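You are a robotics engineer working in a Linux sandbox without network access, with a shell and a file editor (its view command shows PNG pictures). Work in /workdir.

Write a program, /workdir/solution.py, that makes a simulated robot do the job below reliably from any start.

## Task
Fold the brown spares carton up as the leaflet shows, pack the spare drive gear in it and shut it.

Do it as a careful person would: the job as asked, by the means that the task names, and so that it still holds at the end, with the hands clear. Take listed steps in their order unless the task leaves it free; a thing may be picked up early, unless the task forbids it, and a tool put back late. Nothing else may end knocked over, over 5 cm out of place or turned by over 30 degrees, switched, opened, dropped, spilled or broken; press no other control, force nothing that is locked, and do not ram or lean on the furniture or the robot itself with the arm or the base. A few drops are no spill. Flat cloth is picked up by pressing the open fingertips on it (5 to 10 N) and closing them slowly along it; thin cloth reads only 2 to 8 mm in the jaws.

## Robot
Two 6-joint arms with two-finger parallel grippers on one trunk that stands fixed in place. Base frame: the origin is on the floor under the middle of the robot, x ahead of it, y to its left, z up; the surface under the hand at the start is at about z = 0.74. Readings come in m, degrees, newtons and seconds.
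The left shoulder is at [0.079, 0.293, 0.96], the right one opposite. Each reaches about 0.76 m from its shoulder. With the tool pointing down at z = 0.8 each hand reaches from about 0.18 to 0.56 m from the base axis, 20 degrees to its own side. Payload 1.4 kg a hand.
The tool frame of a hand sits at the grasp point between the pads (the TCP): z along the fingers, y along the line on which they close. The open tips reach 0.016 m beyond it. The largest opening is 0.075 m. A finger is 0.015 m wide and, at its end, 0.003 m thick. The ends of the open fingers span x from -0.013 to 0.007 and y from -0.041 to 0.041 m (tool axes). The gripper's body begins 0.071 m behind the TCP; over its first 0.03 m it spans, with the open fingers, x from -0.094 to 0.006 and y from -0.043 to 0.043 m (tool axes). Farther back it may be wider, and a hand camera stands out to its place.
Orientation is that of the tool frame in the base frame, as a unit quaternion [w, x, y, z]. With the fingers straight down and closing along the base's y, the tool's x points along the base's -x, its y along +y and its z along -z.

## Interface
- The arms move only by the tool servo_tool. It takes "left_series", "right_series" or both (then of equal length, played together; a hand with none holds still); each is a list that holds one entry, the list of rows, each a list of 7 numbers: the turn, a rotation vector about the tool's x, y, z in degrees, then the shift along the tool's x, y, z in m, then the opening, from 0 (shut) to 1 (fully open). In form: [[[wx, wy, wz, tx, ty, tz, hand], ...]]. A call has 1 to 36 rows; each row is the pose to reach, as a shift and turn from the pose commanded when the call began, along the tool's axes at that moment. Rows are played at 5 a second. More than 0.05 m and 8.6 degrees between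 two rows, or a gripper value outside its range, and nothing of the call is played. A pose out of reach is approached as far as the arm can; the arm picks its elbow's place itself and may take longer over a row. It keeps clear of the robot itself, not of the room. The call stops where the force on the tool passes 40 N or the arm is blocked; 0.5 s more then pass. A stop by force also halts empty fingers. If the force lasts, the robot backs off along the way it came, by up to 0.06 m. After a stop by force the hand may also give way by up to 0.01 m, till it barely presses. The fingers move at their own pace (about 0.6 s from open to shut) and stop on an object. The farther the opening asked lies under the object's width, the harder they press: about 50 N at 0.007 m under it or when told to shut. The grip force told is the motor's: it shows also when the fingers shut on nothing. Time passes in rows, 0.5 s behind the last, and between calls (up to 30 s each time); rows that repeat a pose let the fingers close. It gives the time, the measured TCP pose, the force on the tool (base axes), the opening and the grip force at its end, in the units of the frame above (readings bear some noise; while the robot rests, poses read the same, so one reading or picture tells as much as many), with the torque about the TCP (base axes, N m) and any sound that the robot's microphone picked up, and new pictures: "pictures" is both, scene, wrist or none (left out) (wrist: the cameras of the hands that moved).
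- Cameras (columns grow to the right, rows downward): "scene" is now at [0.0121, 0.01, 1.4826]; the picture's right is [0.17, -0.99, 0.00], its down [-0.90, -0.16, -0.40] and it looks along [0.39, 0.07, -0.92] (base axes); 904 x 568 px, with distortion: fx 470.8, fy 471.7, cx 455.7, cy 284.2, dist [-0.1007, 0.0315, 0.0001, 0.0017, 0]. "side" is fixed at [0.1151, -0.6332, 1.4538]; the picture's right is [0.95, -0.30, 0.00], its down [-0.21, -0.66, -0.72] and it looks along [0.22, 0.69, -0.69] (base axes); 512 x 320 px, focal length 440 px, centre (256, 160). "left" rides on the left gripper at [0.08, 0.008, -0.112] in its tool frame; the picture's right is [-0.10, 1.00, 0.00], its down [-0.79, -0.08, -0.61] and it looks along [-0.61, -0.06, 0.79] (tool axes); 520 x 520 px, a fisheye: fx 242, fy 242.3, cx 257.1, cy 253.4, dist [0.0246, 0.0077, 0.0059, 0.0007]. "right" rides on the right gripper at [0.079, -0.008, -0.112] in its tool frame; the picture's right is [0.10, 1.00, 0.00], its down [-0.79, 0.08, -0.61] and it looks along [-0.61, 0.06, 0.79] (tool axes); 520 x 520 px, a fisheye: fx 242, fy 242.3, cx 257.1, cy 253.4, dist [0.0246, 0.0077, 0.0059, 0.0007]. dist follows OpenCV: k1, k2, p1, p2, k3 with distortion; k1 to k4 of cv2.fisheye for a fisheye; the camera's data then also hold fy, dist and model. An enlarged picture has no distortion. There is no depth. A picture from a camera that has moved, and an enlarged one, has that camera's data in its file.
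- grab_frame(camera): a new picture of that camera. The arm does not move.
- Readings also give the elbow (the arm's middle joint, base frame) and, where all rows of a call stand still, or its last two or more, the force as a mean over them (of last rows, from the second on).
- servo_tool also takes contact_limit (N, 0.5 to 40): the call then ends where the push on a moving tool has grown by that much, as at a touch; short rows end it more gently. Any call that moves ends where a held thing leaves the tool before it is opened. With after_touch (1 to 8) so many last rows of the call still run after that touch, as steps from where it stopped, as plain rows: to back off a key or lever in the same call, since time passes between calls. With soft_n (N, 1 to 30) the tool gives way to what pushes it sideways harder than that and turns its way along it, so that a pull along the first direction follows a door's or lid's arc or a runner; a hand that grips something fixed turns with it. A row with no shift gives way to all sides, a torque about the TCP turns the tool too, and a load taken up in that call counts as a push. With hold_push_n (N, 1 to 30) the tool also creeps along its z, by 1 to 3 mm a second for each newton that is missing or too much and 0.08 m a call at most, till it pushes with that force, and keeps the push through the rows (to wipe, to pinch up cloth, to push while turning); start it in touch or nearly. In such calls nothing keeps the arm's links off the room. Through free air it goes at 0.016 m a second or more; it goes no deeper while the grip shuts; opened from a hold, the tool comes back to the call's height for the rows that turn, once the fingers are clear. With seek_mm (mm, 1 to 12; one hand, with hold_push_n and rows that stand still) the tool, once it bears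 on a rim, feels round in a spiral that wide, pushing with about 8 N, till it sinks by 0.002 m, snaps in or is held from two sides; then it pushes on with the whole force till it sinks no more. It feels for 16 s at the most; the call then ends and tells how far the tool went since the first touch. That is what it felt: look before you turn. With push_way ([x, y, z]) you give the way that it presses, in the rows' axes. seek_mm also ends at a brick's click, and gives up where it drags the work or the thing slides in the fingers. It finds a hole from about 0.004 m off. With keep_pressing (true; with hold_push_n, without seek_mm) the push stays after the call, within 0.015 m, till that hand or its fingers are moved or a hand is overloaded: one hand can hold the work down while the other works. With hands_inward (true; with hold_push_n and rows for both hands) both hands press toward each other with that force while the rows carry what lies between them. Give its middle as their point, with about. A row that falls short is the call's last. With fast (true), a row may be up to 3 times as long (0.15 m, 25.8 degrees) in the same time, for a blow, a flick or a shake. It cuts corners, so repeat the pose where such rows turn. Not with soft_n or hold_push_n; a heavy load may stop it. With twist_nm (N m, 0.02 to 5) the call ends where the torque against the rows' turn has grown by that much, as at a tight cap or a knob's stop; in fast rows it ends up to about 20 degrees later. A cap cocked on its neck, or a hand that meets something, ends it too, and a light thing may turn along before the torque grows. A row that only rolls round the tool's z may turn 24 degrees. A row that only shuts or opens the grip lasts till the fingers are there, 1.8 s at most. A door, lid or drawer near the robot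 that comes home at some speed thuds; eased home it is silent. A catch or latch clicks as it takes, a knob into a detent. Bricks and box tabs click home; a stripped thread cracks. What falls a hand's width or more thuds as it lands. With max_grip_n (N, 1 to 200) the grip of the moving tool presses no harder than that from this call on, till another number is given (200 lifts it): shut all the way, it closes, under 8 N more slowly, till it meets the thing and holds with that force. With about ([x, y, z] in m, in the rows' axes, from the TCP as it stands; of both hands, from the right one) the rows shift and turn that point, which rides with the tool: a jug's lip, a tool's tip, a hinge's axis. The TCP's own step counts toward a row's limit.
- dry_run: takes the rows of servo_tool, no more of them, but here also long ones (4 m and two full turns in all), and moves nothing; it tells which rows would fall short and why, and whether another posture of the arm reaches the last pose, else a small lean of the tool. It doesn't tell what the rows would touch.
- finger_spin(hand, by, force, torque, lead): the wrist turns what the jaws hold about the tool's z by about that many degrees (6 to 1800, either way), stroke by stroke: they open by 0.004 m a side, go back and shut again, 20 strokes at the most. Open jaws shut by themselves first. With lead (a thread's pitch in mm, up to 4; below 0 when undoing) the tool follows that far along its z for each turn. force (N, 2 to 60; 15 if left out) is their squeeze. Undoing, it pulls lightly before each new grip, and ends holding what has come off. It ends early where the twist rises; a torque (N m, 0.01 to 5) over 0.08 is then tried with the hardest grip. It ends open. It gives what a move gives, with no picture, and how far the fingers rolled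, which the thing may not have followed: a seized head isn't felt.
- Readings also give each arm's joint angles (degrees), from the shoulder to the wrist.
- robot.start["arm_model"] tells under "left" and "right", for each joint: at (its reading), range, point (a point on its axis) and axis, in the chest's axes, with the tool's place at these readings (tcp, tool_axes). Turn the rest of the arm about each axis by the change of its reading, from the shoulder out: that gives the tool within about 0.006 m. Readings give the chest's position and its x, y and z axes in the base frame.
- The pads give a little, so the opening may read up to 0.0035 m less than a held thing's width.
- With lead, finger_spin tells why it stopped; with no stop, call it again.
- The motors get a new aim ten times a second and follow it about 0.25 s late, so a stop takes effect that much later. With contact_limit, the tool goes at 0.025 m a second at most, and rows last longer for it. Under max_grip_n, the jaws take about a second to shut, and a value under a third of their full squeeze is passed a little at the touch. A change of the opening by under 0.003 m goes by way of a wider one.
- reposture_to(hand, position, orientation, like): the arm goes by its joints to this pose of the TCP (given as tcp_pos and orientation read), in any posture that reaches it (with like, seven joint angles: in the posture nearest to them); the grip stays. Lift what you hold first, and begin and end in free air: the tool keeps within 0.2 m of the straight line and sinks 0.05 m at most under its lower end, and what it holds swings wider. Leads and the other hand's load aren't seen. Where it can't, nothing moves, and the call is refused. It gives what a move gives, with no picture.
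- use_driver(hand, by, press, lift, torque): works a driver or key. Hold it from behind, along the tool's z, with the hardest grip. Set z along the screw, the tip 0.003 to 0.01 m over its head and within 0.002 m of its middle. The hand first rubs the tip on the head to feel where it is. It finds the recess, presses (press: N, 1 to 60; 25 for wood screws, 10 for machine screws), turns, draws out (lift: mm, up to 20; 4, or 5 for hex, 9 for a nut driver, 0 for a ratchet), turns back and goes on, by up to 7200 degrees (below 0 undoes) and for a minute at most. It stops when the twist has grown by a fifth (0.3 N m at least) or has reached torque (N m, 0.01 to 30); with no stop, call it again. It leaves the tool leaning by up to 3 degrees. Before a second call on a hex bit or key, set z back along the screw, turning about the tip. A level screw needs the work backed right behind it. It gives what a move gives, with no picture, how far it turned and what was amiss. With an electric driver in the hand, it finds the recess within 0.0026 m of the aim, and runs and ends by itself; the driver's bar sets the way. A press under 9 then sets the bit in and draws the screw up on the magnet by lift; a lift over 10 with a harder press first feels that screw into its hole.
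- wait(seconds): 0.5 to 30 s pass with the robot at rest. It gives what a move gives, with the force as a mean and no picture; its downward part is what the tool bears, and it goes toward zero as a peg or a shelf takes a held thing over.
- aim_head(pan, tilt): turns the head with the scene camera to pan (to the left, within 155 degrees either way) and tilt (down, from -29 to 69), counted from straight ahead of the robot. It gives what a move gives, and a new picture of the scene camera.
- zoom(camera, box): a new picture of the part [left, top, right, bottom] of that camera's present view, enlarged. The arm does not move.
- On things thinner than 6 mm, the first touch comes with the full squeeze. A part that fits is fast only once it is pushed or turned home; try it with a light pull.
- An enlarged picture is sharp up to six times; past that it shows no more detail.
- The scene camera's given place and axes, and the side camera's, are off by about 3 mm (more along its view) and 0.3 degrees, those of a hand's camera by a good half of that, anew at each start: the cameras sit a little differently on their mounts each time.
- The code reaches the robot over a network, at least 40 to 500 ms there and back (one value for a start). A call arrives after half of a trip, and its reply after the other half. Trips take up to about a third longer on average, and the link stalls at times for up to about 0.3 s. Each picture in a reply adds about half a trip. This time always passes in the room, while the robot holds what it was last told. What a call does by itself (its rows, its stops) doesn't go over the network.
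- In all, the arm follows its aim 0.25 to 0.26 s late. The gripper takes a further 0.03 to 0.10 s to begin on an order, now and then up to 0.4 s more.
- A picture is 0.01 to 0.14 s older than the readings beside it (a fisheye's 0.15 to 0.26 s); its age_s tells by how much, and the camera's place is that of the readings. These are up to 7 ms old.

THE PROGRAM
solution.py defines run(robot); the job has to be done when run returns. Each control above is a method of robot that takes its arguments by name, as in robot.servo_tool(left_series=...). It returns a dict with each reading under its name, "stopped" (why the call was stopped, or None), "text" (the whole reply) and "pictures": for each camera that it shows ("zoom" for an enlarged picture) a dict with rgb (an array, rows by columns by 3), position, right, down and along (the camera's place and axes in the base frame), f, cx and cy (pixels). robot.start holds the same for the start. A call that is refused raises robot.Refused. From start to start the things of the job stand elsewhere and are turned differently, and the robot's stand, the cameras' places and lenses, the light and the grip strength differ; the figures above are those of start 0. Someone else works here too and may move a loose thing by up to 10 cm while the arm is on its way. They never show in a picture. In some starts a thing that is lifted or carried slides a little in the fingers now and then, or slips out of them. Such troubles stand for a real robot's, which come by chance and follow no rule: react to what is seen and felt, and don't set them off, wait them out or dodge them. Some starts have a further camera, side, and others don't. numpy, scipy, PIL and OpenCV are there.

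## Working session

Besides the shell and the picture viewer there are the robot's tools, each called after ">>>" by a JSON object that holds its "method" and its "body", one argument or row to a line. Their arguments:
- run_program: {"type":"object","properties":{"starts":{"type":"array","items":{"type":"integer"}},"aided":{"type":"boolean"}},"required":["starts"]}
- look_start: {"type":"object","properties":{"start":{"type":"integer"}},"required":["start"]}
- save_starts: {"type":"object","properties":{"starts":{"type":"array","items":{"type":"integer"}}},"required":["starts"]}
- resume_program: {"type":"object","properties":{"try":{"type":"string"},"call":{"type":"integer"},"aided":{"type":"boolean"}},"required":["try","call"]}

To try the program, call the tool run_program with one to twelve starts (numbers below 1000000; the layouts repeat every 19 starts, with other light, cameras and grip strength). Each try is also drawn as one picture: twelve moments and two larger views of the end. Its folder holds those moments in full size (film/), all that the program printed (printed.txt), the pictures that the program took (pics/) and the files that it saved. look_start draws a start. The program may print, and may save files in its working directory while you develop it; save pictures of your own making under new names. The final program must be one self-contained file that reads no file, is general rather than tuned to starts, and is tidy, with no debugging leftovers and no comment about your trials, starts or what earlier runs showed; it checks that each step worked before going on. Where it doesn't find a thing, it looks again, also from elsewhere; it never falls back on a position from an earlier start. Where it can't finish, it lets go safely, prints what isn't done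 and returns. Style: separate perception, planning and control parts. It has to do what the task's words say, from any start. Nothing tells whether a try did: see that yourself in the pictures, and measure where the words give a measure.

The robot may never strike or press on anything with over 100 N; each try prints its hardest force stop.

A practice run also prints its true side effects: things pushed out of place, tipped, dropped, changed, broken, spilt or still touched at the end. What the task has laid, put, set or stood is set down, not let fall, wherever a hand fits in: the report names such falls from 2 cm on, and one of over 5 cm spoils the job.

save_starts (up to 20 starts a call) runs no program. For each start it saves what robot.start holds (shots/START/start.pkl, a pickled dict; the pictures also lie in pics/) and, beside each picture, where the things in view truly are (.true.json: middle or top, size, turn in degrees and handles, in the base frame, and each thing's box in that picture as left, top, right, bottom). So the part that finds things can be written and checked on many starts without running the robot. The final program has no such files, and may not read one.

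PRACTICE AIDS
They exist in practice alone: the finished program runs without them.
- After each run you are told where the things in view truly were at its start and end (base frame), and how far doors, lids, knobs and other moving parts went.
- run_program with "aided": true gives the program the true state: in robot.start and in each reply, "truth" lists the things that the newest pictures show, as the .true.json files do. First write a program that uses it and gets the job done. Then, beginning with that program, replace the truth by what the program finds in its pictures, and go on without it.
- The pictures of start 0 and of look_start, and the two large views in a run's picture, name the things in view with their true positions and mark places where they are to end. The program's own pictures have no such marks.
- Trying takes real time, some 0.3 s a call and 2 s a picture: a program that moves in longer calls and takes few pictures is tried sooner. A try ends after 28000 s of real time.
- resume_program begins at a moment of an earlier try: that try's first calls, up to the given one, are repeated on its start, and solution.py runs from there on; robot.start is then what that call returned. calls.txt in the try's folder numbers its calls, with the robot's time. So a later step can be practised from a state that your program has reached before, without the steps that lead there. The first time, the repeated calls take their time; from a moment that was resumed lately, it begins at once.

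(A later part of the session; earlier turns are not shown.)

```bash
                ('packing the gear', self.pack),
                ('shutting the lid', self.shut)]

    # ------------------------------------------------------ the flat blank

    def survey(self):
        self.rig.park()
        self.rig.turn_head(0)
        self.find(range(0, 360, 3))
        require(self.repeat(lambda: self.calibrate(first_postures(self.carton, self.rig.arms)),
                            lambda: len(self.places) > 0), 'the hands cannot see the blank')

    def bring_to(self, ahead, choices=GRIP_EDGES[:1], slack=7):
        """Slide the carton until it lies squarely in front of the robot, so far ahead."""
        goal = np.array([ahead, 0, 90 + 90 * self.site.near])

        def is_there(share=1.0):
            miss = self.carton.place - goal
            return np.all(np.abs((*miss[:2], wrapped(miss[2]))) < share * np.array([slack, slack + 15, 2 + slack / 3]))

        def slide():
            self.clear_gear()
            self.slide(goal, choices)

        require(self.repeat(slide, is_there, tries=7) or is_there(2), 'the carton does not slide into place')

    def arrange(self):
        self.clear_gear()
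        self.bring_to(300, GRIP_EDGES)

        def calibrate():
            self.rig.look()
            self.calibrate(work_postures(self.site, self.front, self.back))

        require(self.repeat(calibrate, lambda: len(self.places) > 1), 'the hands cannot see the blank')

    # ------------------------------------------------------------- creases

    def let_set(self, name, angle):
        """Keep a crease bent while the card sets, and note how far it will spring back."""
        self.rig.wait(7)
        self.carton.folds[self.site.named(name)] = rest = .63 * angle - 5
        return rest

    def pinch(self, name, arm, hinge, length, camera, behind):
        rig, rest = self.rig, self.fold(name)
        pinch = Pinch(self.site, hinge, length * cos_sin(rest)[0], behind, camera)
        rig.swing({arm: raised(pinch.touching(), 85)})
        rig.feel_for({arm: pinch.touching()})
        rig.move({arm: [pinch.pressing()]})
        rig.move({arm: pinch.shut(pinch.span, [pinch.LEVEL])}, max_grip_n=13 if rest < 5 else 10, settle=4)
        say('shut', round(arm.width, 1), round(pinch.span, 1), arm.felt)
        rig.move({arm: pinch.shut(arm.width, np.linspace(3, 31, 5))}, settle=20)
        say('tilted', round(arm.width, 1), arm.felt)
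        rig.move({arm: pinch.release(31, arm.width)})
        self.carton.folds[self.site.named(name)] = max(rest, 0) / 2 + 14

    def break_crease(self, name, arm, hinge, length, camera, behind=5, ahead=None):
        """Pinch a panel up from the table until it stays raised enough to get a finger under it."""
        def pinch():
            if ahead:
                self.bring_to(ahead, slack=20)
            self.pinch(name, arm, hinge, length, camera, behind)

        self.repeat(pinch, lambda: self.fold(name) > 16.5, [name], tries=9)
        require(self.fold(name) > 12, 'a panel does not come up from the table')

    def turn_panel(self, arm, clamp, top, away=60):
        """Take a panel by its edge, bend it to top, let it set and bring it back to where it rests."""
        rig, start = self.rig, self.fold(clamp.name)
        rig.swing({arm: clamp.at(start, 50, away)})
        self.clamp(arm, clamp.at(start, 50))
        rig.move({arm: clamp.turn(start, top)})
        say('turned', tipinfo(self.site, arm))
        rest = self.let_set(clamp.name, top)
        rig.move({arm: clamp.turn(top, rest) + [clamp.at(rest, 30)._replace(rows=3), clamp.at(rest, 30, away)]})

    def clamp(self, arm, aim, grip=18):
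        self.rig.move({arm: [aim, aim._replace(width=0)]}, settle=4, max_grip_n=grip)
        say('clamped', tipinfo(self.site, arm))
        require(1 < arm.width < 5, 'a panel is not where the fingers shut')

    # ------------------------------------------------------ sides and ears

    def scoop_side(self, s):
        rig, worker, holder, rest = self.rig, self.front, self.back, self.fold(('side', s))
        scoop = Scoop(self.site, Hinge((s * 76.5, -33, CARD / 2), s * X), 55, 175, attitude(-90, (3 * s, -12)))
        rig.swing({worker: raised(scoop.ready(rest), 85)})
        if s < 0:
            self.hold(holder, (30, 48), attitude(-60, (5, 25)), (-4, 0, -25))
        else:
            self.hold(holder, (-10, 48), attitude(0, (10, 28)), (4, 0, -25))
        rig.move({worker: [scoop.ready(rest)]})
        rig.move({worker: scoop.bend(rest, 155)})
        say('bent', tipinfo(self.site, worker))
        self.let_set(('side', s), 142)
        rig.move({worker: scoop.release(155)})
        rig.withdraw(holder)

    def raise_side(self, s, ahead):
        side = ('side', s)

        def raise_it():
            self.break_crease(side, self.front, Hinge((s * 76.5, 10, CARD / 2), s * X), 55, -90, ahead=ahead)
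            self.bring_to(ahead, slack=25)
            self.scoop_side(s)

        self.bring_to(ahead)
        self.repeat(raise_it, lambda: self.fold(side) > 79, [side, ('front ear', s), ('back ear', s)])
        require(self.fold(side) > 72, 'the side does not stay up')

    def fold_ears(self, end):
        worker, holder = (self.front, self.back) if end < 0 else (self.back, self.front)
        ears = {s: ('front ear' if end < 0 else 'back ear', s) for s in (-1, 1)}

        def fold_them():
            self.bring_to(340, slack=12)
            self.hold(holder, (0, 185 if end < 0 else -152), attitude(end * 60, (-14.3, -end * 23.8)), (0, 0, -22), 60)
            for s, ear in ears.items():
                if s > 0 and self.fold(ear) < 20:
                    self.turn_panel(worker, ear_clamp(self.site, s, end, True), 55)
                if self.fold(ear) < 76:
                    self.turn_panel(worker, ear_clamp(self.site, s, end, s < 0), 146)
            self.rig.withdraw(holder)

        def least():
            return min(map(self.fold, ears.values()))

        self.repeat(fold_them, lambda: least() >= 76, [('side', -1), ('side', 1), *ears.values()], tries=4)
        require(least() > 60, 'an ear does not stay in')

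    # ---------------------------------------------------------- front wall

    def roll_front_wall(self):
        """Raise the front wall, roll the inner wall over the ears and press its tabs into their slots."""
        rig, worker, holder, clicks = self.rig, self.front, self.back, self.rig.clicks
        if self.fold('front wall') < 8:
            self.break_crease('inner wall', worker, Hinge((10, -123.4, CARD / 2), -Y), 52, 0, 1)
        push, folds = Push(self.site, -1), {name: self.fold(name) for name in FRONT_CREASES}
        if folds['wall top'] + folds['inner wall'] < 60:
            path = push.lift('front wall', 'inner wall', 52, folds, 3.5, {'inner wall': 12}) + push.tip_over()
        else:
            path = push.draw_in(folds)
        rig.swing({worker: raised(path[0], 70)})
        self.hold(holder, (15, 20), attitude(40, (3, 35)), (0, -3, -24))
        rig.move({worker: path[:1]})
        rig.move({worker: path[1:]}, max_grip_n=45)
        say('tipped', tipinfo(self.site, worker))
        rig.work(worker, push.roll_down(lowest_tip(path[-1].pose, path[-1].width)[2] - TABLE))
        rig.move({worker: [wall_grip(self.site, 0, 22)]}, settle=4)
        say('pinched', tipinfo(self.site, worker))
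        require(5 < worker.width < 14, 'the inner wall has not come down')
        rig.withdraw(holder)
        rig.park([holder])
        rig.move({worker: [wall_grip(self.site, 0, 22)]}, max_grip_n=5)
        rig.move({worker: [wall_grip(self.site, 0, 18, 32)]}, settle=1)
        for y, force in ((-55.5, 26), (-53, 30), (-58, 30), (-55.5, 33)):
            self.hold(holder, (-52, y), attitude(45, (-15, 27)), (0, 0, -force), height=58.1)
            say('pressed', tipinfo(self.site, holder), rig.clicks)
            rig.withdraw(holder, 50)
            if rig.clicks >= clicks + 2:
                break
        rig.park([holder])
        self.carton.folds.update(zip(FRONT_CREASES, (90, 80, 100) if rig.clicks > clicks else (52, 33, 72)))
        rig.move({worker: [wall_grip(self.site, 22, 18, 32)._replace(rows=3), wall_grip(self.site, 22, 90, 32)]})

    def seat_front_wall(self):
        """Press the flat fingertips across the front wall's top until it lies level."""
        rig, arm = self.rig, self.front
        self.hold(arm, (0, -54.5), attitude(-90), (0, 0, -24), height=58.5)
        say('seating', tipinfo(self.site, arm))
        more = np.clip(35 - arm.felt[2], 0, 16)
        rig.move({arm: [arm.aim._replace(load=arm.aim.load * (1 + more / 24), rows=3)]})
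        say('seating', tipinfo(self.site, arm))
        rig.wait(7)
        say('seating', tipinfo(self.site, arm))
        rig.withdraw(arm, 50)
        say('seated')

    def front_wall(self):
        def is_locked():
            return self.fold('front wall') > 80 and sum(map(self.fold, FRONT_CREASES)) > 245

        require(self.repeat(self.roll_front_wall, is_locked, FRONT_CREASES, tries=4), 'the tabs do not click home')
        self.carton.folds.update(zip(FRONT_CREASES, (90, 80, 100)))
        self.carton.folds.update({(kind, s): 89 for kind in ('side', 'front ear') for s in (1, -1)})
        self.attempt(self.seat_front_wall)

    # ------------------------------------------------- back wall and lid

    def lift_back_wall(self):
        rig, worker = self.rig, self.back
        if self.fold('back wall') < 8:
            self.release_tray()
            self.break_crease('flap', worker, Hinge((10, 229.6, CARD / 2), Y), 45.7, 0)
        push, folds = Push(self.site, 1), {name: self.fold(name) for name in LID_CREASES[:3]}
        path = push.lift('back wall', 'flap', 45.7, folds, 1.8, {'flap': 5, 'lid': 9})
        path.append(push.under('flap', {'back wall': 90, 'lid': 17, 'flap': folds['flap'] + 7}, 45.7, 14, 35, 2))
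        rig.swing({worker: raised(path[0], 80)})
        self.take_tray()
        rig.move({worker: path[:1]})
        rig.move({worker: path[1:]})
        say('lifted', tipinfo(self.site, worker))
        self.let_set('back wall', 82)
        rig.move({worker: [push.under('flap', {**folds, 'back wall': angle, 'lid': 3}, 45.7, 14, 45, 0, clear)
                           for angle, clear in ((80, 0), (65, 0), (50, 0), (48, 50))]})

    def back_wall(self):
        self.repeat(self.lift_back_wall, lambda: self.fold('back wall') > 35, LID_CREASES[:3])
        require(self.fold('back wall') > 25, 'the back wall does not come up')

    def fold_wing(self, s):
        """The far wing goes over in one grip; for the near one the hand has to turn round half way."""
        outward = s > 0 and self.fold(('wing', s)) < 40
        self.shift_tray(*((345, 70, -15) if s < 0 else (360, 70, 22) if outward else (380, 70, 0)))
        slope = {name: self.fold(name) for name in LID_CREASES[:2]}
        self.turn_panel(self.back, wing_clamp(self.site, s, slope, outward), 100 if outward else 152, 75)

    def wings(self):
        for s in (-1, 1):
            self.repeat(lambda: self.fold_wing(s), lambda: self.fold(('wing', s)) > 83, LID_CREASES, tries=4)
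            require(self.fold(('wing', s)) > 76, 'a wing does not stay in')

    def fold_flap(self):
        self.shift_tray(318, 50, 27)
        rig, arm = self.rig, self.back
        wall, lid, start = map(self.fold, LID_CREASES[:3])
        low, top = 22 - lid, 112

        def at(slope, angle, width=0, out=0):
            return flap_clamp(self.site, {'back wall': slope, 'lid': lid}).at(angle, width, out)

        rig.swing({arm: at(wall, start, 50, 60)})
        self.clamp(arm, at(wall, start, 50), 25)
        rig.move({arm: [at(*angles) for angles in np.linspace((wall, start), (low, top), 14)]})
        rest = self.let_set('flap', top)
        rig.move({arm: [at(*angles) for angles in np.linspace((low, top), (wall, rest), 7)]
                  + [at(wall, rest, 30)._replace(rows=3), at(wall, rest, 30, 50)]})

    def flap(self):
        self.repeat(self.fold_flap, lambda: self.fold('flap') > 55, LID_CREASES)
        require(self.fold('flap') > 45, 'the flap does not stay in')

        def set_down():
            self.shift_tray(340, 20 * (self.site.near > 0), 0)
            self.release_tray()

        def is_square():
            return not self.holding_tray and abs(wrapped(2 * self.carton.place[2])) < 16

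        self.repeat(set_down, is_square, LID_CREASES)

    # ---------------------------------------------------------------- gear

    def find_gear(self):
        self.rig.park()
        return self.rig.seek(lambda view: search_gear(view, (150, 690), (-480, 480)), 'the gear')

    def move_gear(self, spot, goal, floor):
        """Take the gear by its hub and set it down at the goal, so high over the table."""
        rig = self.rig
        arm = rig.left if spot[1] > -60 else rig.right
        for _ in range(4):
            bearing, lean, _ = gear_plan(arm, self.carton, spot, goal)
            rig.swing({arm: gear_aim(spot, 90, bearing, lean, 55)})
            rig.move({arm: [gear_aim(spot, 50, bearing, lean, 55)]}, settle=2, pictures='wrist')
            seen = search_gear(rig.hand_view(arm), *np.add.outer(spot, (-130, 130)), step=1)
            say('gear near', spot, seen, round(bearing), lean, gear_truth())
            require(seen is not None, 'the gear is not under the hand')
            moved, spot = np.linalg.norm(seen - spot), seen
            if moved < 15:
                break
            rig.move({arm: [raised(arm.aim, 40)]})
        bearing, lean, path = gear_plan(arm, self.carton, spot, goal)
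        rig.move({arm: [gear_aim(spot, height, bearing, lean, 48) for height in (35, 0)]}, settle=1, stride=15)
        rig.move({arm: [gear_aim(spot, 0, bearing, lean, 0)]}, settle=4, max_grip_n=60)
        say('gripped', arm.width, arm.felt, gear_truth())
        require(abs(arm.width - HUB) < 5, 'the gear is not between the fingers')
        try:
            rig.move({arm: path + [gear_aim(goal, floor + height, 180, lean, 0) for height in (6, -1)]},
                     settle=2, stride=20)
        except Trouble:
            if abs(arm.width - HUB) < 5:
                rig.lower(arm)
            raise
        say('carried', arm.width, arm.felt, gear_truth())
        require(abs(arm.width - HUB) < 5, 'the gear has left the fingers')
        rig.move({arm: [gear_aim(goal, floor - 1, 180, lean, 46)._replace(rows=4), gear_aim(goal, 90, 180, lean, 46)]})
        say('set', gear_truth())

    def clear_gear(self):
        """Set the gear aside if it stands in the way of the folding."""
        def set_aside():
            self.move_gear(self.find_gear(), free_spot(self.rig.scene_view(self.rig.scene)), 0)

        require(self.repeat(set_aside, lambda: not is_in_the_way(self.find_gear()), tries=5),
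                'the gear cannot be set aside')

    def is_gear_inside(self):
        middle = self.carton.place[:2]
        view = self.rig.look_closely(np.r_[middle, TABLE], 400)
        spot = search_gear(view, *np.add.outer(middle, (-75, 75)), CARD)
        return spot is not None and np.all(np.abs(self.site.local(np.r_[spot, 0])[:2]) < (40, 25))

    def pack(self):
        def put_in():
            self.packed = False
            self.move_gear(self.find_gear(), carried(self.carton.pose, Y * 3)[:2], CARD)
            self.packed = True

        self.repeat(put_in, lambda: self.packed and self.is_gear_inside(), LID_CREASES, tries=5)
        require(self.is_gear_inside(), 'the gear is not in the carton')

    # ------------------------------------------------------------ shutting

    def close_lid(self):
        rig, front, back = self.rig, self.front, self.back
        closing = Closing(self.site, self.carton.folds)
        path = closing.wings_in()
        rig.swing({back: raised(path[0], 80)})
        self.hold(front, (10, -58), attitude(0, (0, -45)), (0, 1, -14), height=58.1)
        rig.move({back: path[:1]})
        rig.move({back: path[1:]})
        say('wings in', tipinfo(self.site, back))
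        off = raised(front.aim, 3)
        rig.move({front: [off._replace(rows=2), drawn_back(off, 40)] + closing.to_flap()})
        rig.move(dict(zip((front, back), closing.tuck())))
        say('tucked', tipinfo(self.site, back), tipinfo(self.site, front))
        rig.move({front: [drawn_back(raised(front.aim, 2), 50)], back: closing.home()})
        say('home', tipinfo(self.site, back))
        rig.wait(8)
        rig.withdraw(back, 50)
        say('back off')
        rig.park([back])
        self.seat_front_wall()
        self.carton.folds.update(SHUT)

    def shut(self):
        def is_shut():
            return all(self.fold(name) > 82 for name in LID_CREASES[:2])

        require(self.repeat(self.close_lid, is_shut, LID_CREASES[:2]), 'the lid does not stay shut')

    def attempt(self, action):
        try:
            action()
        except Trouble as trouble:
            say('TROUBLE', trouble, where(trouble))
            self.let_go()
        self.observe()


SHUT = {'back wall': 89, 'lid': 91, 'flap': 88}
EOF
python - <<'EOF'
p='/workdir/src/c_control.py'; s=open(p).read()
s=s.replace("    return list(moved.reshape(-1, 3)), best.fun[len(doubt):].reshape(-1, 6)","    say('misses', np.abs(best.fun[len(doubt):].reshape(-1, 6)).max(1))\n    return list(moved.reshape(-1, 3))")
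s=s.replace('''    def let_go(self):''','''    def lower(self, arm):
        """Bring what a hand holds down until it rests on something."""
        depth = arm.pose[2, 3] - TABLE - 30
        with suppress(Trouble):
            self.move({arm: [raised(arm.aim, -depth, 0)]}, stride=5, contact_limit=10)

    def let_go(self):''')
s=s.replace('''    def reaches(self, aim, margin=3):
        return self.margin(self.joints_for(aim)) > margin

''','')
open(p,'w').write(s)
p='/workdir/src/a_geometry.py'; s=open(p).read()
s=s.replace('''def unit(vector):''','''def require(condition, trouble):
    if not condition:
        raise Trouble(trouble)


def unit(vector):''')
open(p,'w').write(s)
p='/workdir/src/d_planning.py'; s=open(p).read()
s=s.replace('''# Places on the blank's front''','''def first_postures(carton, arms):
    """Two postures in which the hands' cameras see the blank, wherever it lies."""
    middle = carried(carton.pose, Y * 50)
    postures = []
    for turn, lean in ((70, 0), (-70, 15)):
        aims = {}
        for arm in arms:
            for away in range(140, 400, 40):
                tip = np.array([np.clip(middle[0], 300, 350), middle[1] + arm.side * away, TABLE + 120])
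                aims[arm] = hovering_aim(arm, tip, turn * arm.side, lean)
                if aims[arm]:
                    break
        postures.append({arm: aim for arm, aim in aims.items() if aim})
    return postures


def work_postures(site, front, back):
    """Postures over the blank that are like those in which the hands will fold it."""
    return [{back: site.aim((x, y + 30, 90), attitude(camera - 15, lean), OPEN),
             front: site.aim((x, -y, 90), attitude(15 - camera, np.multiply(lean, (1, -1))), OPEN)}
            for x, y, camera, lean in ((-30, 120, 145, (-10, 10)), (0, 130, 90, (0, 0)), (30, 110, 0, (5, 20)),
                                       (-60, 100, 90, (-12, 25)), (20, 120, -40, (-15, 15)))]


# Places on the blank's front''')
s=s.replace("np.linspace(rest, top, round((top - rest) / 11))","np.linspace(rest, top, round((top - rest) / 11))")
open(p,'w').write(s)
p='/workdir/src/z_harness.py'; s=open(p).read()
a=s.index("        for i,name in list(enumerate(STAGES))"); b=s.index("    except Exception as e")
s=s[:a]+'''        for i,(name,step) in list(enumerate(job.steps()))[first:LAST]:
            step(); checkpoint(job,i+1,name)
'''+s[b:]
s=s.replace("def tipinfo(","""INV={v:k for k,v in KEY.items()}
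def seen_folds(job,loose): return ' '.join(f'{INV[k]}~{job.carton.folds[k]:.0f}' for k in loose)
def where(e): return [f'{f.name}:{f.lineno}' for f in traceback.extract_tb(e.__traceback__)][1:]
def gear_truth():
    g=SPY.T.get('spare drive gear'); return g and f"gear {np.array(g['centre'])*1e3} t{g['tilt']}"
def tipinfo(""")
s=s.replace("say('CHECKPOINT after',name,'call',SPY.calls)","say('CHECKPOINT after',name,'call',SPY.calls,'t',r['clock'])")
open(p,'w').write(s)
open('/workdir/src/zz_exp.py','w').write("LAST=99\n")
EOF
./build.sh
cat > dev/t28.py <<'EOF'
exec(open('/workdir/dev/sim.py').read())
def tipinfo(*a): pass
def gear_truth(): pass
def seen_folds(*a): pass
VERB=len(sys.argv)>1
Rig.look_closely=Rig.hand_view=Rig.wait=Rig.look=Rig.scene_view=lambda *a:None
G=[np.array([391,116.])]
Job.find_gear=lambda s:(s.rig.park(),G[0])[1]; search_gear=lambda *a,**k:G[0]; free_spot=lambda v:np.array([490,310.])
Job.is_gear_inside=lambda s:True; Job.has_moved=lambda s:False
Job.observe=lambda self,loose=():self.rig.park([self.back] if self.holding_tray else None)
_mg=Job.move_gear
def mg(s,spot,goal,floor): _mg(s,spot,goal,floor); G[0]=goal
Job.move_gear=mg
def say(*a):
    if a[0]=='TROUBLE': print(*a)
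def pl(self,rows,aims,**kw):
    fplay(self,rows,aims,**kw)
    f=[f.name for f in traceback.extract_stack()]
    for a in rows:
        if aims[a].width==0: a.width=29 if 'move_gear' in f else 2.5 if 'clamp' in f else 9
    if 'roll_front_wall' in f and 'hold' in f: self.clicks+=1
Rig.play=pl
for yaw in (178,2):
  G[0]=np.array([391,116.]); job=fake_job([300,0,yaw]); job.clear_gear()
  for name,step in job.steps()[2:]:
    print(yaw,name); step()
EOF
sed -i "s/('fplay','move','swing','<module>')/('fplay','move','swing','<module>','pl','park')/" dev/sim.py; python dev/t28.py
```

```text
178 raising the far side
178 raising the near side
178 folding the front ears in
178 folding the back ears in
178 raising and locking the front wall
!! roll_front_wall:1685 rows 44 gap 14(0, 1) body 230 far 413 margin 35 l5
!! work:819 rows 2 gap 15(0, 1) body 231 far 387 margin 40 l4
!! work:819 rows 2 gap 18(5, 6) body 231 far 393 margin 43 l4
!! work:819 rows 2 gap 18(5, 6) body 231 far 395 margin 44 l4
!! work:819 rows 2 gap 19(5, 5) body 231 far 396 margin 46 l4
!! withdraw:831 rows 5 gap 18(5, 5) body 245 far 391 margin 54 r3
!! hold:1471 rows 14 gap 36(1, 0) body 212 far 504 margin 5 r3
178 raising the back wall
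178 folding the wings in
178 folding the flap in
!! fold_flap:1773 rows 14 gap 19(5, 6) body 231 far 390 margin 40 r5
!! fold_flap:1775 rows 12 gap 19(5, 6) body 200 far 375 margin 40 r5
178 packing the gear
178 shutting the lid
2 raising the far side
2 raising the near side
2 folding the front ears in
2 folding the back ears in
2 raising and locking the front wall
!! roll_front_wall:1685 rows 44 gap 14(1, 0) body 230 far 413 margin 35 r5
!! work:819 rows 2 gap 15(1, 0) body 231 far 387 margin 40 r4
!! work:819 rows 2 gap 19(5, 5) body 231 far 393 margin 43 r4
!! work:819 rows 2 gap 18(5, 5) body 231 far 395 margin 44 r4
!! work:819 rows 2 gap 19(5, 5) body 231 far 396 margin 46 r4
!! withdraw:831 rows 5 gap 18(5, 5) body 245 far 391 margin 54 l3
!! hold:1471 rows 14 gap 36(0, 1) body 212 far 504 margin 5 l3
2 raising the back wall
2 folding the wings in
2 folding the flap in
2 packing the gear
!! move_gear:1818 rows 36 gap 333(5, 0) body 238 far 552 margin 5 l4
2 shutting the lid
```

```bash
cd /workdir && ls && wc -l src/*.py && cat src/e_job.py
```

```text
build.sh
dev
geo.py
mont.py
ov.py
pics
prof.py
runs
shots
solution.py
src
src_046
start0
state
top.py
  183 src/a_geometry.py
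  344 src/b_perception.py
  382 src/c_control.py
  447 src/d_planning.py
  535 src/e_job.py
   74 src/z_harness.py
    1 src/zz_exp.py
 1966 total


# =================================================================== the job

class Bench:
    """The rig with what is known of the carton, and the ways to see, place and hold it."""

    def __init__(self, robot):
        self.rig = Rig(robot)
        self.carton = Carton((340, 0, 180))
        self.sightings, self.places = [], []
        self.holding_tray = False

    @property
    def site(self):
        return Site(self.carton)

    @property
    def front(self):
        """The arm at the front wall's end of the carton."""
        return self.rig.left if self.site.near > 0 else self.rig.right

    @property
    def back(self):
        """The arm at the lid's end of the carton."""
        return self.rig.right if self.site.near > 0 else self.rig.left

    def fold(self, name):
        return self.carton.folds[self.site.named(name)]

    def find(self, yaws):
        self.carton = self.rig.seek(lambda view: find_carton(self.carton, view, yaws), 'the carton')

    def observe(self, loose=()):
        """Look at the carton with the free hands out of the way; the loose creases may have turned."""
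        self.rig.park([self.back] if self.holding_tray else None)
        loose = [self.site.named(name) for name in loose]

        def tracked():
            view = self.rig.look_closely(carried(self.carton.pose, Y * 40), 560)
            dump(self, view, loose)
            return track_carton(self.carton, view, loose)

        carton, share = tracked()
        if share < .55 or np.abs(carton.place - self.carton.place).max() > 20:
            self.find(self.carton.place[2] + np.arange(-60, 61, 3))
            carton, share = max((carton, share), tracked(), key=lambda result: result[1])
        if share < .3:
            raise Trouble('the carton cannot be made out')
        self.carton = carton
        say('seen', self.carton.place, round(share, 2), seen_folds(self, loose))

    def has_moved(self):
        found = find_carton(self.carton, self.rig.look(), self.carton.place[2] + np.arange(-30, 31, 3))
        say('moved?', found and found.place - self.carton.place)
        return found is not None and np.abs(found.place - self.carton.place).max() > 9

    def sight(self, observer, view, reading, reach):
        """Where this picture shows its camera to be, for the calibration."""
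        fit = fit_carton(self.carton.copy(), [view], (0, 0, 0), reach=reach)
        if sum(fit.found.values()) < 60:
            return []
        spread = np.linalg.inv(fit.information[3:, 3:] + np.diag(view.doubt ** -2)) + np.diag(observer.SCATTER ** 2)
        camera = np.linalg.inv(self.carton.pose) @ view.pose
        weight = np.linalg.cholesky(np.linalg.inv(spread)).T
        return [Sighting(observer, reading, camera, weight, len(self.places))]

    def calibrate(self, postures):
        """Look at the flat blank from these postures and learn the arms' errors from it."""
        rig = self.rig
        seen = self.sight(rig.head, rig.scene_view(rig.scene, (6, .6)), camera_pose(rig.scene), 5)
        for aims in postures:
            rig.swing(aims, settle=1, pictures='wrist')
            for arm in aims:
                rig.check_mount(arm)
                seen += self.sight(arm, rig.hand_view(arm, (12, 5)), arm.joints, 12 if self.sightings else 30)
        rig.park()
        if self.has_moved() or not all(any(one.observer is arm for one in seen) for arm in rig.arms):
            raise Trouble('the hands have not seen the blank lie still')
        self.sightings += seen
        self.places = calibrate([*rig.arms, rig.head], self.sightings, self.places + [self.carton.place])
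        self.carton.place = self.places[-1].copy()
        for arm in rig.arms:
            arm.aim = Aim(arm.true_pose(arm.commanded), arm.aim.width)
        say('calibrated', len(seen), self.carton.place)

    def slide(self, goal, choices):
        """Take the blank between the two hands' pads and, with the tips just off the table, move it."""
        rig, arms = self.rig, {-1: self.front, 1: self.back}
        places, edges, stances = slide_plan(self.carton.place, goal, arms, choices)

        def grips(i, gap=0.0, squeeze=0.0, height=0.0):
            aims = {arm: edge_grip(places[i], edges, end, stances[end][i], gap, -end * squeeze * Y)
                    for end, arm in arms.items()}
            return {arm: raised(aim, height)._replace(load=aim.load, rows=2) for arm, aim in aims.items()}

        def follow(*steps):
            rig.move({arm: [aims[arm] for aims in steps] for arm in arms.values()}, stride=15)

        rig.swing(grips(0, 7, 0, 70))
        follow(grips(0, 7, 0, 25))
        if self.has_moved():
            raise Trouble('the blank has been moved')
        rig.feel_for(grips(0, 7))
        follow(grips(0, 7), grips(0, 0, 2), grips(0, 0, 6), *[grips(i, 0, 6, 7) for i in range(len(places))])
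        follow(grips(-1, 0, 4, 4), grips(-1, 2, 0, 4), grips(-1, 12, 0, 6), grips(-1, 12, 0, 70))
        self.carton.place = places[-1]

    def hold(self, arm, spot, axes, force, width=0, height=CARD):
        """Press the fingertips on the carton."""
        def pressing(share):
            return self.site.aim((*spot, height + SINK * share * force[2]), axes, width, None,
                                 np.multiply(force, (share > .9, share > .9, share)), 2 if share else 1)

        self.rig.swing({arm: drawn_back(pressing(0), 85)})
        self.rig.move({arm: [raised(pressing(0), 6), pressing(0), pressing(.6), pressing(1)]}, settle=1)

    def take_tray(self):
        if not self.holding_tray:
            rig, arm = self.rig, self.front
            rig.swing({arm: wall_grip(self.site, 45, 90)})
            rig.move({arm: [wall_grip(self.site, 45), wall_grip(self.site, 0)]}, settle=4, max_grip_n=35)
            say('tray', tipinfo(self.site, arm))
            if not 5 < arm.width < 14:
                raise Trouble('the front wall is not between the fingers')
            rig.move({arm: [wall_grip(self.site, 0, 28)]})
            self.holding_tray = True

    def shift_tray(self, ahead, aside, turn):
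        """Carry the tray to a place, aside towards the front hand and turned as seen in the site."""
        self.take_tray()
        self.rig.park([self.back])
        before = self.site
        goal = Carton((ahead, aside * before.near, 90 + (90 + turn) * before.near), self.carton.folds)
        after = Site(goal)
        self.rig.move({self.front: [wall_grip(before, 0, 31.5), wall_grip(after, 0, 31.5), wall_grip(after, 0, 28)]},
                      stride=12, twist=4)
        self.carton = goal
        self.observe(LID_CREASES)

    def release_tray(self):
        if self.holding_tray:
            self.holding_tray = False
            held = self.front.aim
            self.rig.move({self.front: [raised(held, 1, 30)._replace(rows=4), raised(held, 62, 30)]})

    def let_go(self):
        self.holding_tray = False
        self.rig.let_go()

    def repeat(self, action, is_done, loose=(), tries=3):
        """Act and look until a step is done; after a mishap the hands let go and begin it afresh."""
        for _ in range(tries):
            if is_done():
                return True
            try:
                action()
            except Trouble as trouble:
                say('TROUBLE', trouble, where(trouble))
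                self.let_go()
            self.observe(loose)
        return is_done()


class Job(Bench):
    """The steps of the leaflet, the packing and the shutting."""

    def __init__(self, robot):
        super().__init__(robot)
        self.packed = False

    def steps(self):
        return [('finding the blank', self.survey),
                ('laying the blank ready', self.arrange),
                ('raising the far side', lambda: self.raise_side(-1, 300)),
                ('raising the near side', lambda: self.raise_side(1, 361)),
                ('folding the front ears in', lambda: self.fold_ears(-1)),
                ('folding the back ears in', lambda: self.fold_ears(1)),
                ('raising and locking the front wall', self.front_wall),
                ('raising the back wall', self.back_wall),
                ('folding the wings in', self.wings),
                ('folding the flap in', self.flap),
                ('packing the gear', self.pack),
                ('shutting the lid', self.shut)]

    # ------------------------------------------------------ the flat blank

    def survey(self):
        self.rig.park()
        self.rig.turn_head(0)
        self.find(range(0, 360, 3))
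        require(self.repeat(lambda: self.calibrate(first_postures(self.carton, self.rig.arms)),
                            lambda: len(self.places) > 0), 'the hands cannot see the blank')

    def bring_to(self, ahead, choices=GRIP_EDGES[:1], slack=7):
        """Slide the carton until it lies squarely in front of the robot, so far ahead."""
        goal = np.array([ahead, 0, 90 + 90 * self.site.near])

        def is_there(share=1.0):
            miss = self.carton.place - goal
            return np.all(np.abs((*miss[:2], wrapped(miss[2]))) < share * np.array([slack, slack + 15, 2 + slack / 3]))

        def slide():
            self.clear_gear()
            self.slide(goal, choices)

        require(self.repeat(slide, is_there, tries=7) or is_there(2), 'the carton does not slide into place')

    def arrange(self):
        self.clear_gear()
        self.bring_to(300, GRIP_EDGES)

        def calibrate():
            self.rig.look()
            self.calibrate(work_postures(self.site, self.front, self.back))

        require(self.repeat(calibrate, lambda: len(self.places) > 1), 'the hands cannot see the blank')

    # ------------------------------------------------------------- creases

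    def let_set(self, name, angle):
        """Keep a crease bent while the card sets, and note how far it will spring back."""
        self.rig.wait(7)
        self.carton.folds[self.site.named(name)] = rest = .63 * angle - 5
        return rest

    def pinch(self, name, arm, hinge, length, camera, behind):
        rig, rest = self.rig, self.fold(name)
        pinch = Pinch(self.site, hinge, length * cos_sin(rest)[0], behind, camera)
        rig.swing({arm: raised(pinch.touching(), 85)})
        rig.feel_for({arm: pinch.touching()})
        rig.move({arm: [pinch.pressing()]})
        rig.move({arm: pinch.shut(pinch.span, [pinch.LEVEL])}, max_grip_n=13 if rest < 5 else 10, settle=4)
        say('shut', round(arm.width, 1), round(pinch.span, 1), arm.felt)
        rig.move({arm: pinch.shut(arm.width, np.linspace(3, 31, 5))}, settle=20)
        say('tilted', round(arm.width, 1), arm.felt)
        rig.move({arm: pinch.release(31, arm.width)})
        self.carton.folds[self.site.named(name)] = max(rest, 0) / 2 + 14

    def break_crease(self, name, arm, hinge, length, camera, behind=5, ahead=None):
        """Pinch a panel up from the table until it stays raised enough to get a finger under it."""
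        def pinch():
            if ahead:
                self.bring_to(ahead, slack=20)
            self.pinch(name, arm, hinge, length, camera, behind)

        self.repeat(pinch, lambda: self.fold(name) > 16.5, [name], tries=9)
        require(self.fold(name) > 12, 'a panel does not come up from the table')

    def turn_panel(self, arm, clamp, top, away=60):
        """Take a panel by its edge, bend it to top, let it set and bring it back to where it rests."""
        rig, start = self.rig, self.fold(clamp.name)
        rig.swing({arm: clamp.at(start, 50, away)})
        self.clamp(arm, clamp.at(start, 50))
        rig.move({arm: clamp.turn(start, top)})
        say('turned', tipinfo(self.site, arm))
        rest = self.let_set(clamp.name, top)
        rig.move({arm: clamp.turn(top, rest) + [clamp.at(rest, 30)._replace(rows=3), clamp.at(rest, 30, away)]})

    def clamp(self, arm, aim, grip=18):
        self.rig.move({arm: [aim, aim._replace(width=0)]}, settle=4, max_grip_n=grip)
        say('clamped', tipinfo(self.site, arm))
        require(1 < arm.width < 5, 'a panel is not where the fingers shut')

    # ------------------------------------------------------ sides and ears

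    def scoop_side(self, s):
        rig, worker, holder, rest = self.rig, self.front, self.back, self.fold(('side', s))
        scoop = Scoop(self.site, Hinge((s * 76.5, -33, CARD / 2), s * X), 55, 175, attitude(-90, (3 * s, -12)))
        rig.swing({worker: raised(scoop.ready(rest), 85)})
        if s < 0:
            self.hold(holder, (30, 48), attitude(-60, (5, 25)), (-4, 0, -25))
        else:
            self.hold(holder, (-10, 48), attitude(0, (10, 28)), (4, 0, -25))
        rig.move({worker: [scoop.ready(rest)]})
        rig.move({worker: scoop.bend(rest, 155)})
        say('bent', tipinfo(self.site, worker))
        self.let_set(('side', s), 142)
        rig.move({worker: scoop.release(155)})
        rig.withdraw(holder)

    def raise_side(self, s, ahead):
        side = ('side', s)

        def raise_it():
            self.break_crease(side, self.front, Hinge((s * 76.5, 10, CARD / 2), s * X), 55, -90, ahead=ahead)
            self.bring_to(ahead, slack=25)
            self.scoop_side(s)

        self.bring_to(ahead)
        self.repeat(raise_it, lambda: self.fold(side) > 79, [side, ('front ear', s), ('back ear', s)])
        require(self.fold(side) > 72, 'the side does not stay up')

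    def fold_ears(self, end):
        worker, holder = (self.front, self.back) if end < 0 else (self.back, self.front)
        ears = {s: ('front ear' if end < 0 else 'back ear', s) for s in (-1, 1)}

        def fold_them():
            self.bring_to(340, slack=12)
            self.hold(holder, (0, 185 if end < 0 else -152), attitude(end * 60, (-14.3, -end * 23.8)), (0, 0, -22), 60)
            for s, ear in ears.items():
                if s > 0 and self.fold(ear) < 20:
                    self.turn_panel(worker, ear_clamp(self.site, s, end, True), 55)
                if self.fold(ear) < 76:
                    self.turn_panel(worker, ear_clamp(self.site, s, end, s < 0), 146)
            self.rig.withdraw(holder)

        def least():
            return min(map(self.fold, ears.values()))

        self.repeat(fold_them, lambda: least() >= 76, [('side', -1), ('side', 1), *ears.values()], tries=4)
        require(least() > 60, 'an ear does not stay in')

    # ---------------------------------------------------------- front wall

    def roll_front_wall(self):
        """Raise the front wall, roll the inner wall over the ears and press its tabs into their slots."""
        rig, worker, holder, clicks = self.rig, self.front, self.back, self.rig.clicks
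        if self.fold('front wall') < 8:
            self.break_crease('inner wall', worker, Hinge((10, -123.4, CARD / 2), -Y), 52, 0, 1)
        push, folds = Push(self.site, -1), {name: self.fold(name) for name in FRONT_CREASES}
        if folds['wall top'] + folds['inner wall'] < 60:
            path = push.lift('front wall', 'inner wall', 52, folds, 3.5, {'inner wall': 12}) + push.tip_over()
        else:
            path = push.draw_in(folds)
        rig.swing({worker: raised(path[0], 70)})
        self.hold(holder, (15, 20), attitude(40, (3, 35)), (0, -3, -24))
        rig.move({worker: path[:1]})
        rig.move({worker: path[1:]}, max_grip_n=45)
        say('tipped', tipinfo(self.site, worker))
        rig.work(worker, push.roll_down(lowest_tip(path[-1].pose, path[-1].width)[2] - TABLE))
        rig.move({worker: [wall_grip(self.site, 0, 22)]}, settle=4)
        say('pinched', tipinfo(self.site, worker))
        require(5 < worker.width < 14, 'the inner wall has not come down')
        rig.withdraw(holder)
        rig.park([holder])
        rig.move({worker: [wall_grip(self.site, 0, 22)]}, max_grip_n=5)
        rig.move({worker: [wall_grip(self.site, 0, 18, 32)]}, settle=1)
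        for y, force in ((-55.5, 26), (-53, 30), (-58, 30), (-55.5, 33)):
            self.hold(holder, (-52, y), attitude(45, (-15, 27)), (0, 0, -force), height=58.1)
            say('pressed', tipinfo(self.site, holder), rig.clicks)
            rig.withdraw(holder, 50)
            if rig.clicks >= clicks + 2:
                break
        rig.park([holder])
        self.carton.folds.update(zip(FRONT_CREASES, (90, 80, 100) if rig.clicks > clicks else (52, 33, 72)))
        rig.move({worker: [wall_grip(self.site, 22, 18, 32)._replace(rows=3), wall_grip(self.site, 22, 90, 32)]})

    def seat_front_wall(self):
        """Press the flat fingertips across the front wall's top until it lies level."""
        rig, arm = self.rig, self.front
        self.hold(arm, (0, -54.5), attitude(-90), (0, 0, -24), height=58.5)
        say('seating', tipinfo(self.site, arm))
        more = np.clip(35 - arm.felt[2], 0, 16)
        rig.move({arm: [arm.aim._replace(load=arm.aim.load * (1 + more / 24), rows=3)]})
        say('seating', tipinfo(self.site, arm))
        rig.wait(7)
        say('seating', tipinfo(self.site, arm))
        rig.withdraw(arm, 50)
        say('seated')

    def front_wall(self):
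        def is_locked():
            return self.fold('front wall') > 80 and sum(map(self.fold, FRONT_CREASES)) > 245

        require(self.repeat(self.roll_front_wall, is_locked, FRONT_CREASES, tries=4), 'the tabs do not click home')
        self.carton.folds.update(zip(FRONT_CREASES, (90, 80, 100)))
        self.carton.folds.update({(kind, s): 89 for kind in ('side', 'front ear') for s in (1, -1)})
        self.attempt(self.seat_front_wall)

    # ------------------------------------------------- back wall and lid

    def lift_back_wall(self):
        rig, worker = self.rig, self.back
        if self.fold('back wall') < 8:
            self.release_tray()
            self.break_crease('flap', worker, Hinge((10, 229.6, CARD / 2), Y), 45.7, 0)
        push, folds = Push(self.site, 1), {name: self.fold(name) for name in LID_CREASES[:3]}
        path = push.lift('back wall', 'flap', 45.7, folds, 1.8, {'flap': 5, 'lid': 9})
        path.append(push.under('flap', {'back wall': 90, 'lid': 17, 'flap': folds['flap'] + 7}, 45.7, 14, 35, 2))
        rig.swing({worker: raised(path[0], 80)})
        self.take_tray()
        rig.move({worker: path[:1]})
        rig.move({worker: path[1:]})
        say('lifted', tipinfo(self.site, worker))
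        self.let_set('back wall', 82)
        rig.move({worker: [push.under('flap', {**folds, 'back wall': angle, 'lid': 3}, 45.7, 14, 45, 0, clear)
                           for angle, clear in ((80, 0), (65, 0), (50, 0), (48, 50))]})

    def back_wall(self):
        self.repeat(self.lift_back_wall, lambda: self.fold('back wall') > 35, LID_CREASES[:3])
        require(self.fold('back wall') > 25, 'the back wall does not come up')

    def fold_wing(self, s):
        """The far wing goes over in one grip; for the near one the hand has to turn round half way."""
        outward = s > 0 and self.fold(('wing', s)) < 40
        self.shift_tray(*((345, 70, -15) if s < 0 else (360, 70, 22) if outward else (380, 70, 0)))
        slope = {name: self.fold(name) for name in LID_CREASES[:2]}
        self.turn_panel(self.back, wing_clamp(self.site, s, slope, outward), 100 if outward else 152, 75)

    def wings(self):
        for s in (-1, 1):
            self.repeat(lambda: self.fold_wing(s), lambda: self.fold(('wing', s)) > 83, LID_CREASES, tries=4)
            require(self.fold(('wing', s)) > 76, 'a wing does not stay in')

    def fold_flap(self):
        self.shift_tray(318, 50, 27)
        rig, arm = self.rig, self.back
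        wall, lid, start = map(self.fold, LID_CREASES[:3])
        low, top = 22 - lid, 112

        def at(slope, angle, width=0, out=0):
            return flap_clamp(self.site, {'back wall': slope, 'lid': lid}).at(angle, width, out)

        rig.swing({arm: at(wall, start, 50, 60)})
        self.clamp(arm, at(wall, start, 50), 25)
        rig.move({arm: [at(*angles) for angles in np.linspace((wall, start), (low, top), 14)]})
        rest = self.let_set('flap', top)
        rig.move({arm: [at(*angles) for angles in np.linspace((low, top), (wall, rest), 7)]
                  + [at(wall, rest, 30)._replace(rows=3), at(wall, rest, 30, 50)]})

    def flap(self):
        self.repeat(self.fold_flap, lambda: self.fold('flap') > 55, LID_CREASES)
        require(self.fold('flap') > 45, 'the flap does not stay in')

        def set_down():
            self.shift_tray(340, 20 * (self.site.near > 0), 0)
            self.release_tray()

        def is_square():
            return not self.holding_tray and abs(wrapped(2 * self.carton.place[2])) < 16

        self.repeat(set_down, is_square, LID_CREASES)

    # ---------------------------------------------------------------- gear

    def find_gear(self):
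        self.rig.park()
        return self.rig.seek(lambda view: search_gear(view, (150, 690), (-480, 480)), 'the gear')

    def move_gear(self, spot, goal, floor):
        """Take the gear by its hub and set it down at the goal, so high over the table."""
        rig = self.rig
        arm = rig.left if spot[1] > -60 else rig.right
        for _ in range(4):
            bearing, lean, _ = gear_plan(arm, self.carton, spot, goal)
            rig.swing({arm: gear_aim(spot, 90, bearing, lean, 55)})
            rig.move({arm: [gear_aim(spot, 50, bearing, lean, 55)]}, settle=2, pictures='wrist')
            seen = search_gear(rig.hand_view(arm), *np.add.outer(spot, (-130, 130)), step=1)
            say('gear near', spot, seen, round(bearing), lean, gear_truth())
            require(seen is not None, 'the gear is not under the hand')
            moved, spot = np.linalg.norm(seen - spot), seen
            if moved < 15:
                break
            rig.move({arm: [raised(arm.aim, 40)]})
        bearing, lean, path = gear_plan(arm, self.carton, spot, goal)
        rig.move({arm: [gear_aim(spot, height, bearing, lean, 48) for height in (35, 0)]}, settle=1, stride=15)
        rig.move({arm: [gear_aim(spot, 0, bearing, lean, 0)]}, settle=4, max_grip_n=60)
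        say('gripped', arm.width, arm.felt, gear_truth())
        require(abs(arm.width - HUB) < 5, 'the gear is not between the fingers')
        try:
            rig.move({arm: path + [gear_aim(goal, floor + height, 180, lean, 0) for height in (6, -1)]},
                     settle=2, stride=20)
        except Trouble:
            if abs(arm.width - HUB) < 5:
                rig.lower(arm)
            raise
        say('carried', arm.width, arm.felt, gear_truth())
        require(abs(arm.width - HUB) < 5, 'the gear has left the fingers')
        rig.move({arm: [gear_aim(goal, floor - 1, 180, lean, 46)._replace(rows=4), gear_aim(goal, 90, 180, lean, 46)]})
        say('set', gear_truth())

    def clear_gear(self):
        """Set the gear aside if it stands in the way of the folding."""
        def set_aside():
            self.move_gear(self.find_gear(), free_spot(self.rig.scene_view(self.rig.scene)), 0)

        require(self.repeat(set_aside, lambda: not is_in_the_way(self.find_gear()), tries=5),
                'the gear cannot be set aside')

    def is_gear_inside(self):
        middle = self.carton.place[:2]
        view = self.rig.look_closely(np.r_[middle, TABLE], 400)
        spot = search_gear(view, *np.add.outer(middle, (-75, 75)), CARD)
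        return spot is not None and np.all(np.abs(self.site.local(np.r_[spot, 0])[:2]) < (40, 25))

    def pack(self):
        def put_in():
            self.packed = False
            self.move_gear(self.find_gear(), carried(self.carton.pose, Y * 3)[:2], CARD)
            self.packed = True

        self.repeat(put_in, lambda: self.packed and self.is_gear_inside(), LID_CREASES, tries=5)
        require(self.is_gear_inside(), 'the gear is not in the carton')

    # ------------------------------------------------------------ shutting

    def close_lid(self):
        rig, front, back = self.rig, self.front, self.back
        closing = Closing(self.site, self.carton.folds)
        path = closing.wings_in()
        rig.swing({back: raised(path[0], 80)})
        self.hold(front, (10, -58), attitude(0, (0, -45)), (0, 1, -14), height=58.1)
        rig.move({back: path[:1]})
        rig.move({back: path[1:]})
        say('wings in', tipinfo(self.site, back))
        off = raised(front.aim, 3)
        rig.move({front: [off._replace(rows=2), drawn_back(off, 40)] + closing.to_flap()})
        rig.move(dict(zip((front, back), closing.tuck())))
        say('tucked', tipinfo(self.site, back), tipinfo(self.site, front))
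        rig.move({front: [drawn_back(raised(front.aim, 2), 50)], back: closing.home()})
        say('home', tipinfo(self.site, back))
        rig.wait(8)
        rig.withdraw(back, 50)
        say('back off')
        rig.park([back])
        self.seat_front_wall()
        self.carton.folds.update(SHUT)

    def shut(self):
        def is_shut():
            return all(self.fold(name) > 82 for name in LID_CREASES[:2])

        require(self.repeat(self.close_lid, is_shut, LID_CREASES[:2]), 'the lid does not stay shut')

    def attempt(self, action):
        try:
            action()
        except Trouble as trouble:
            say('TROUBLE', trouble, where(trouble))
            self.let_go()
        self.observe()


SHUT = {'back wall': 89, 'lid': 91, 'flap': 88}
```

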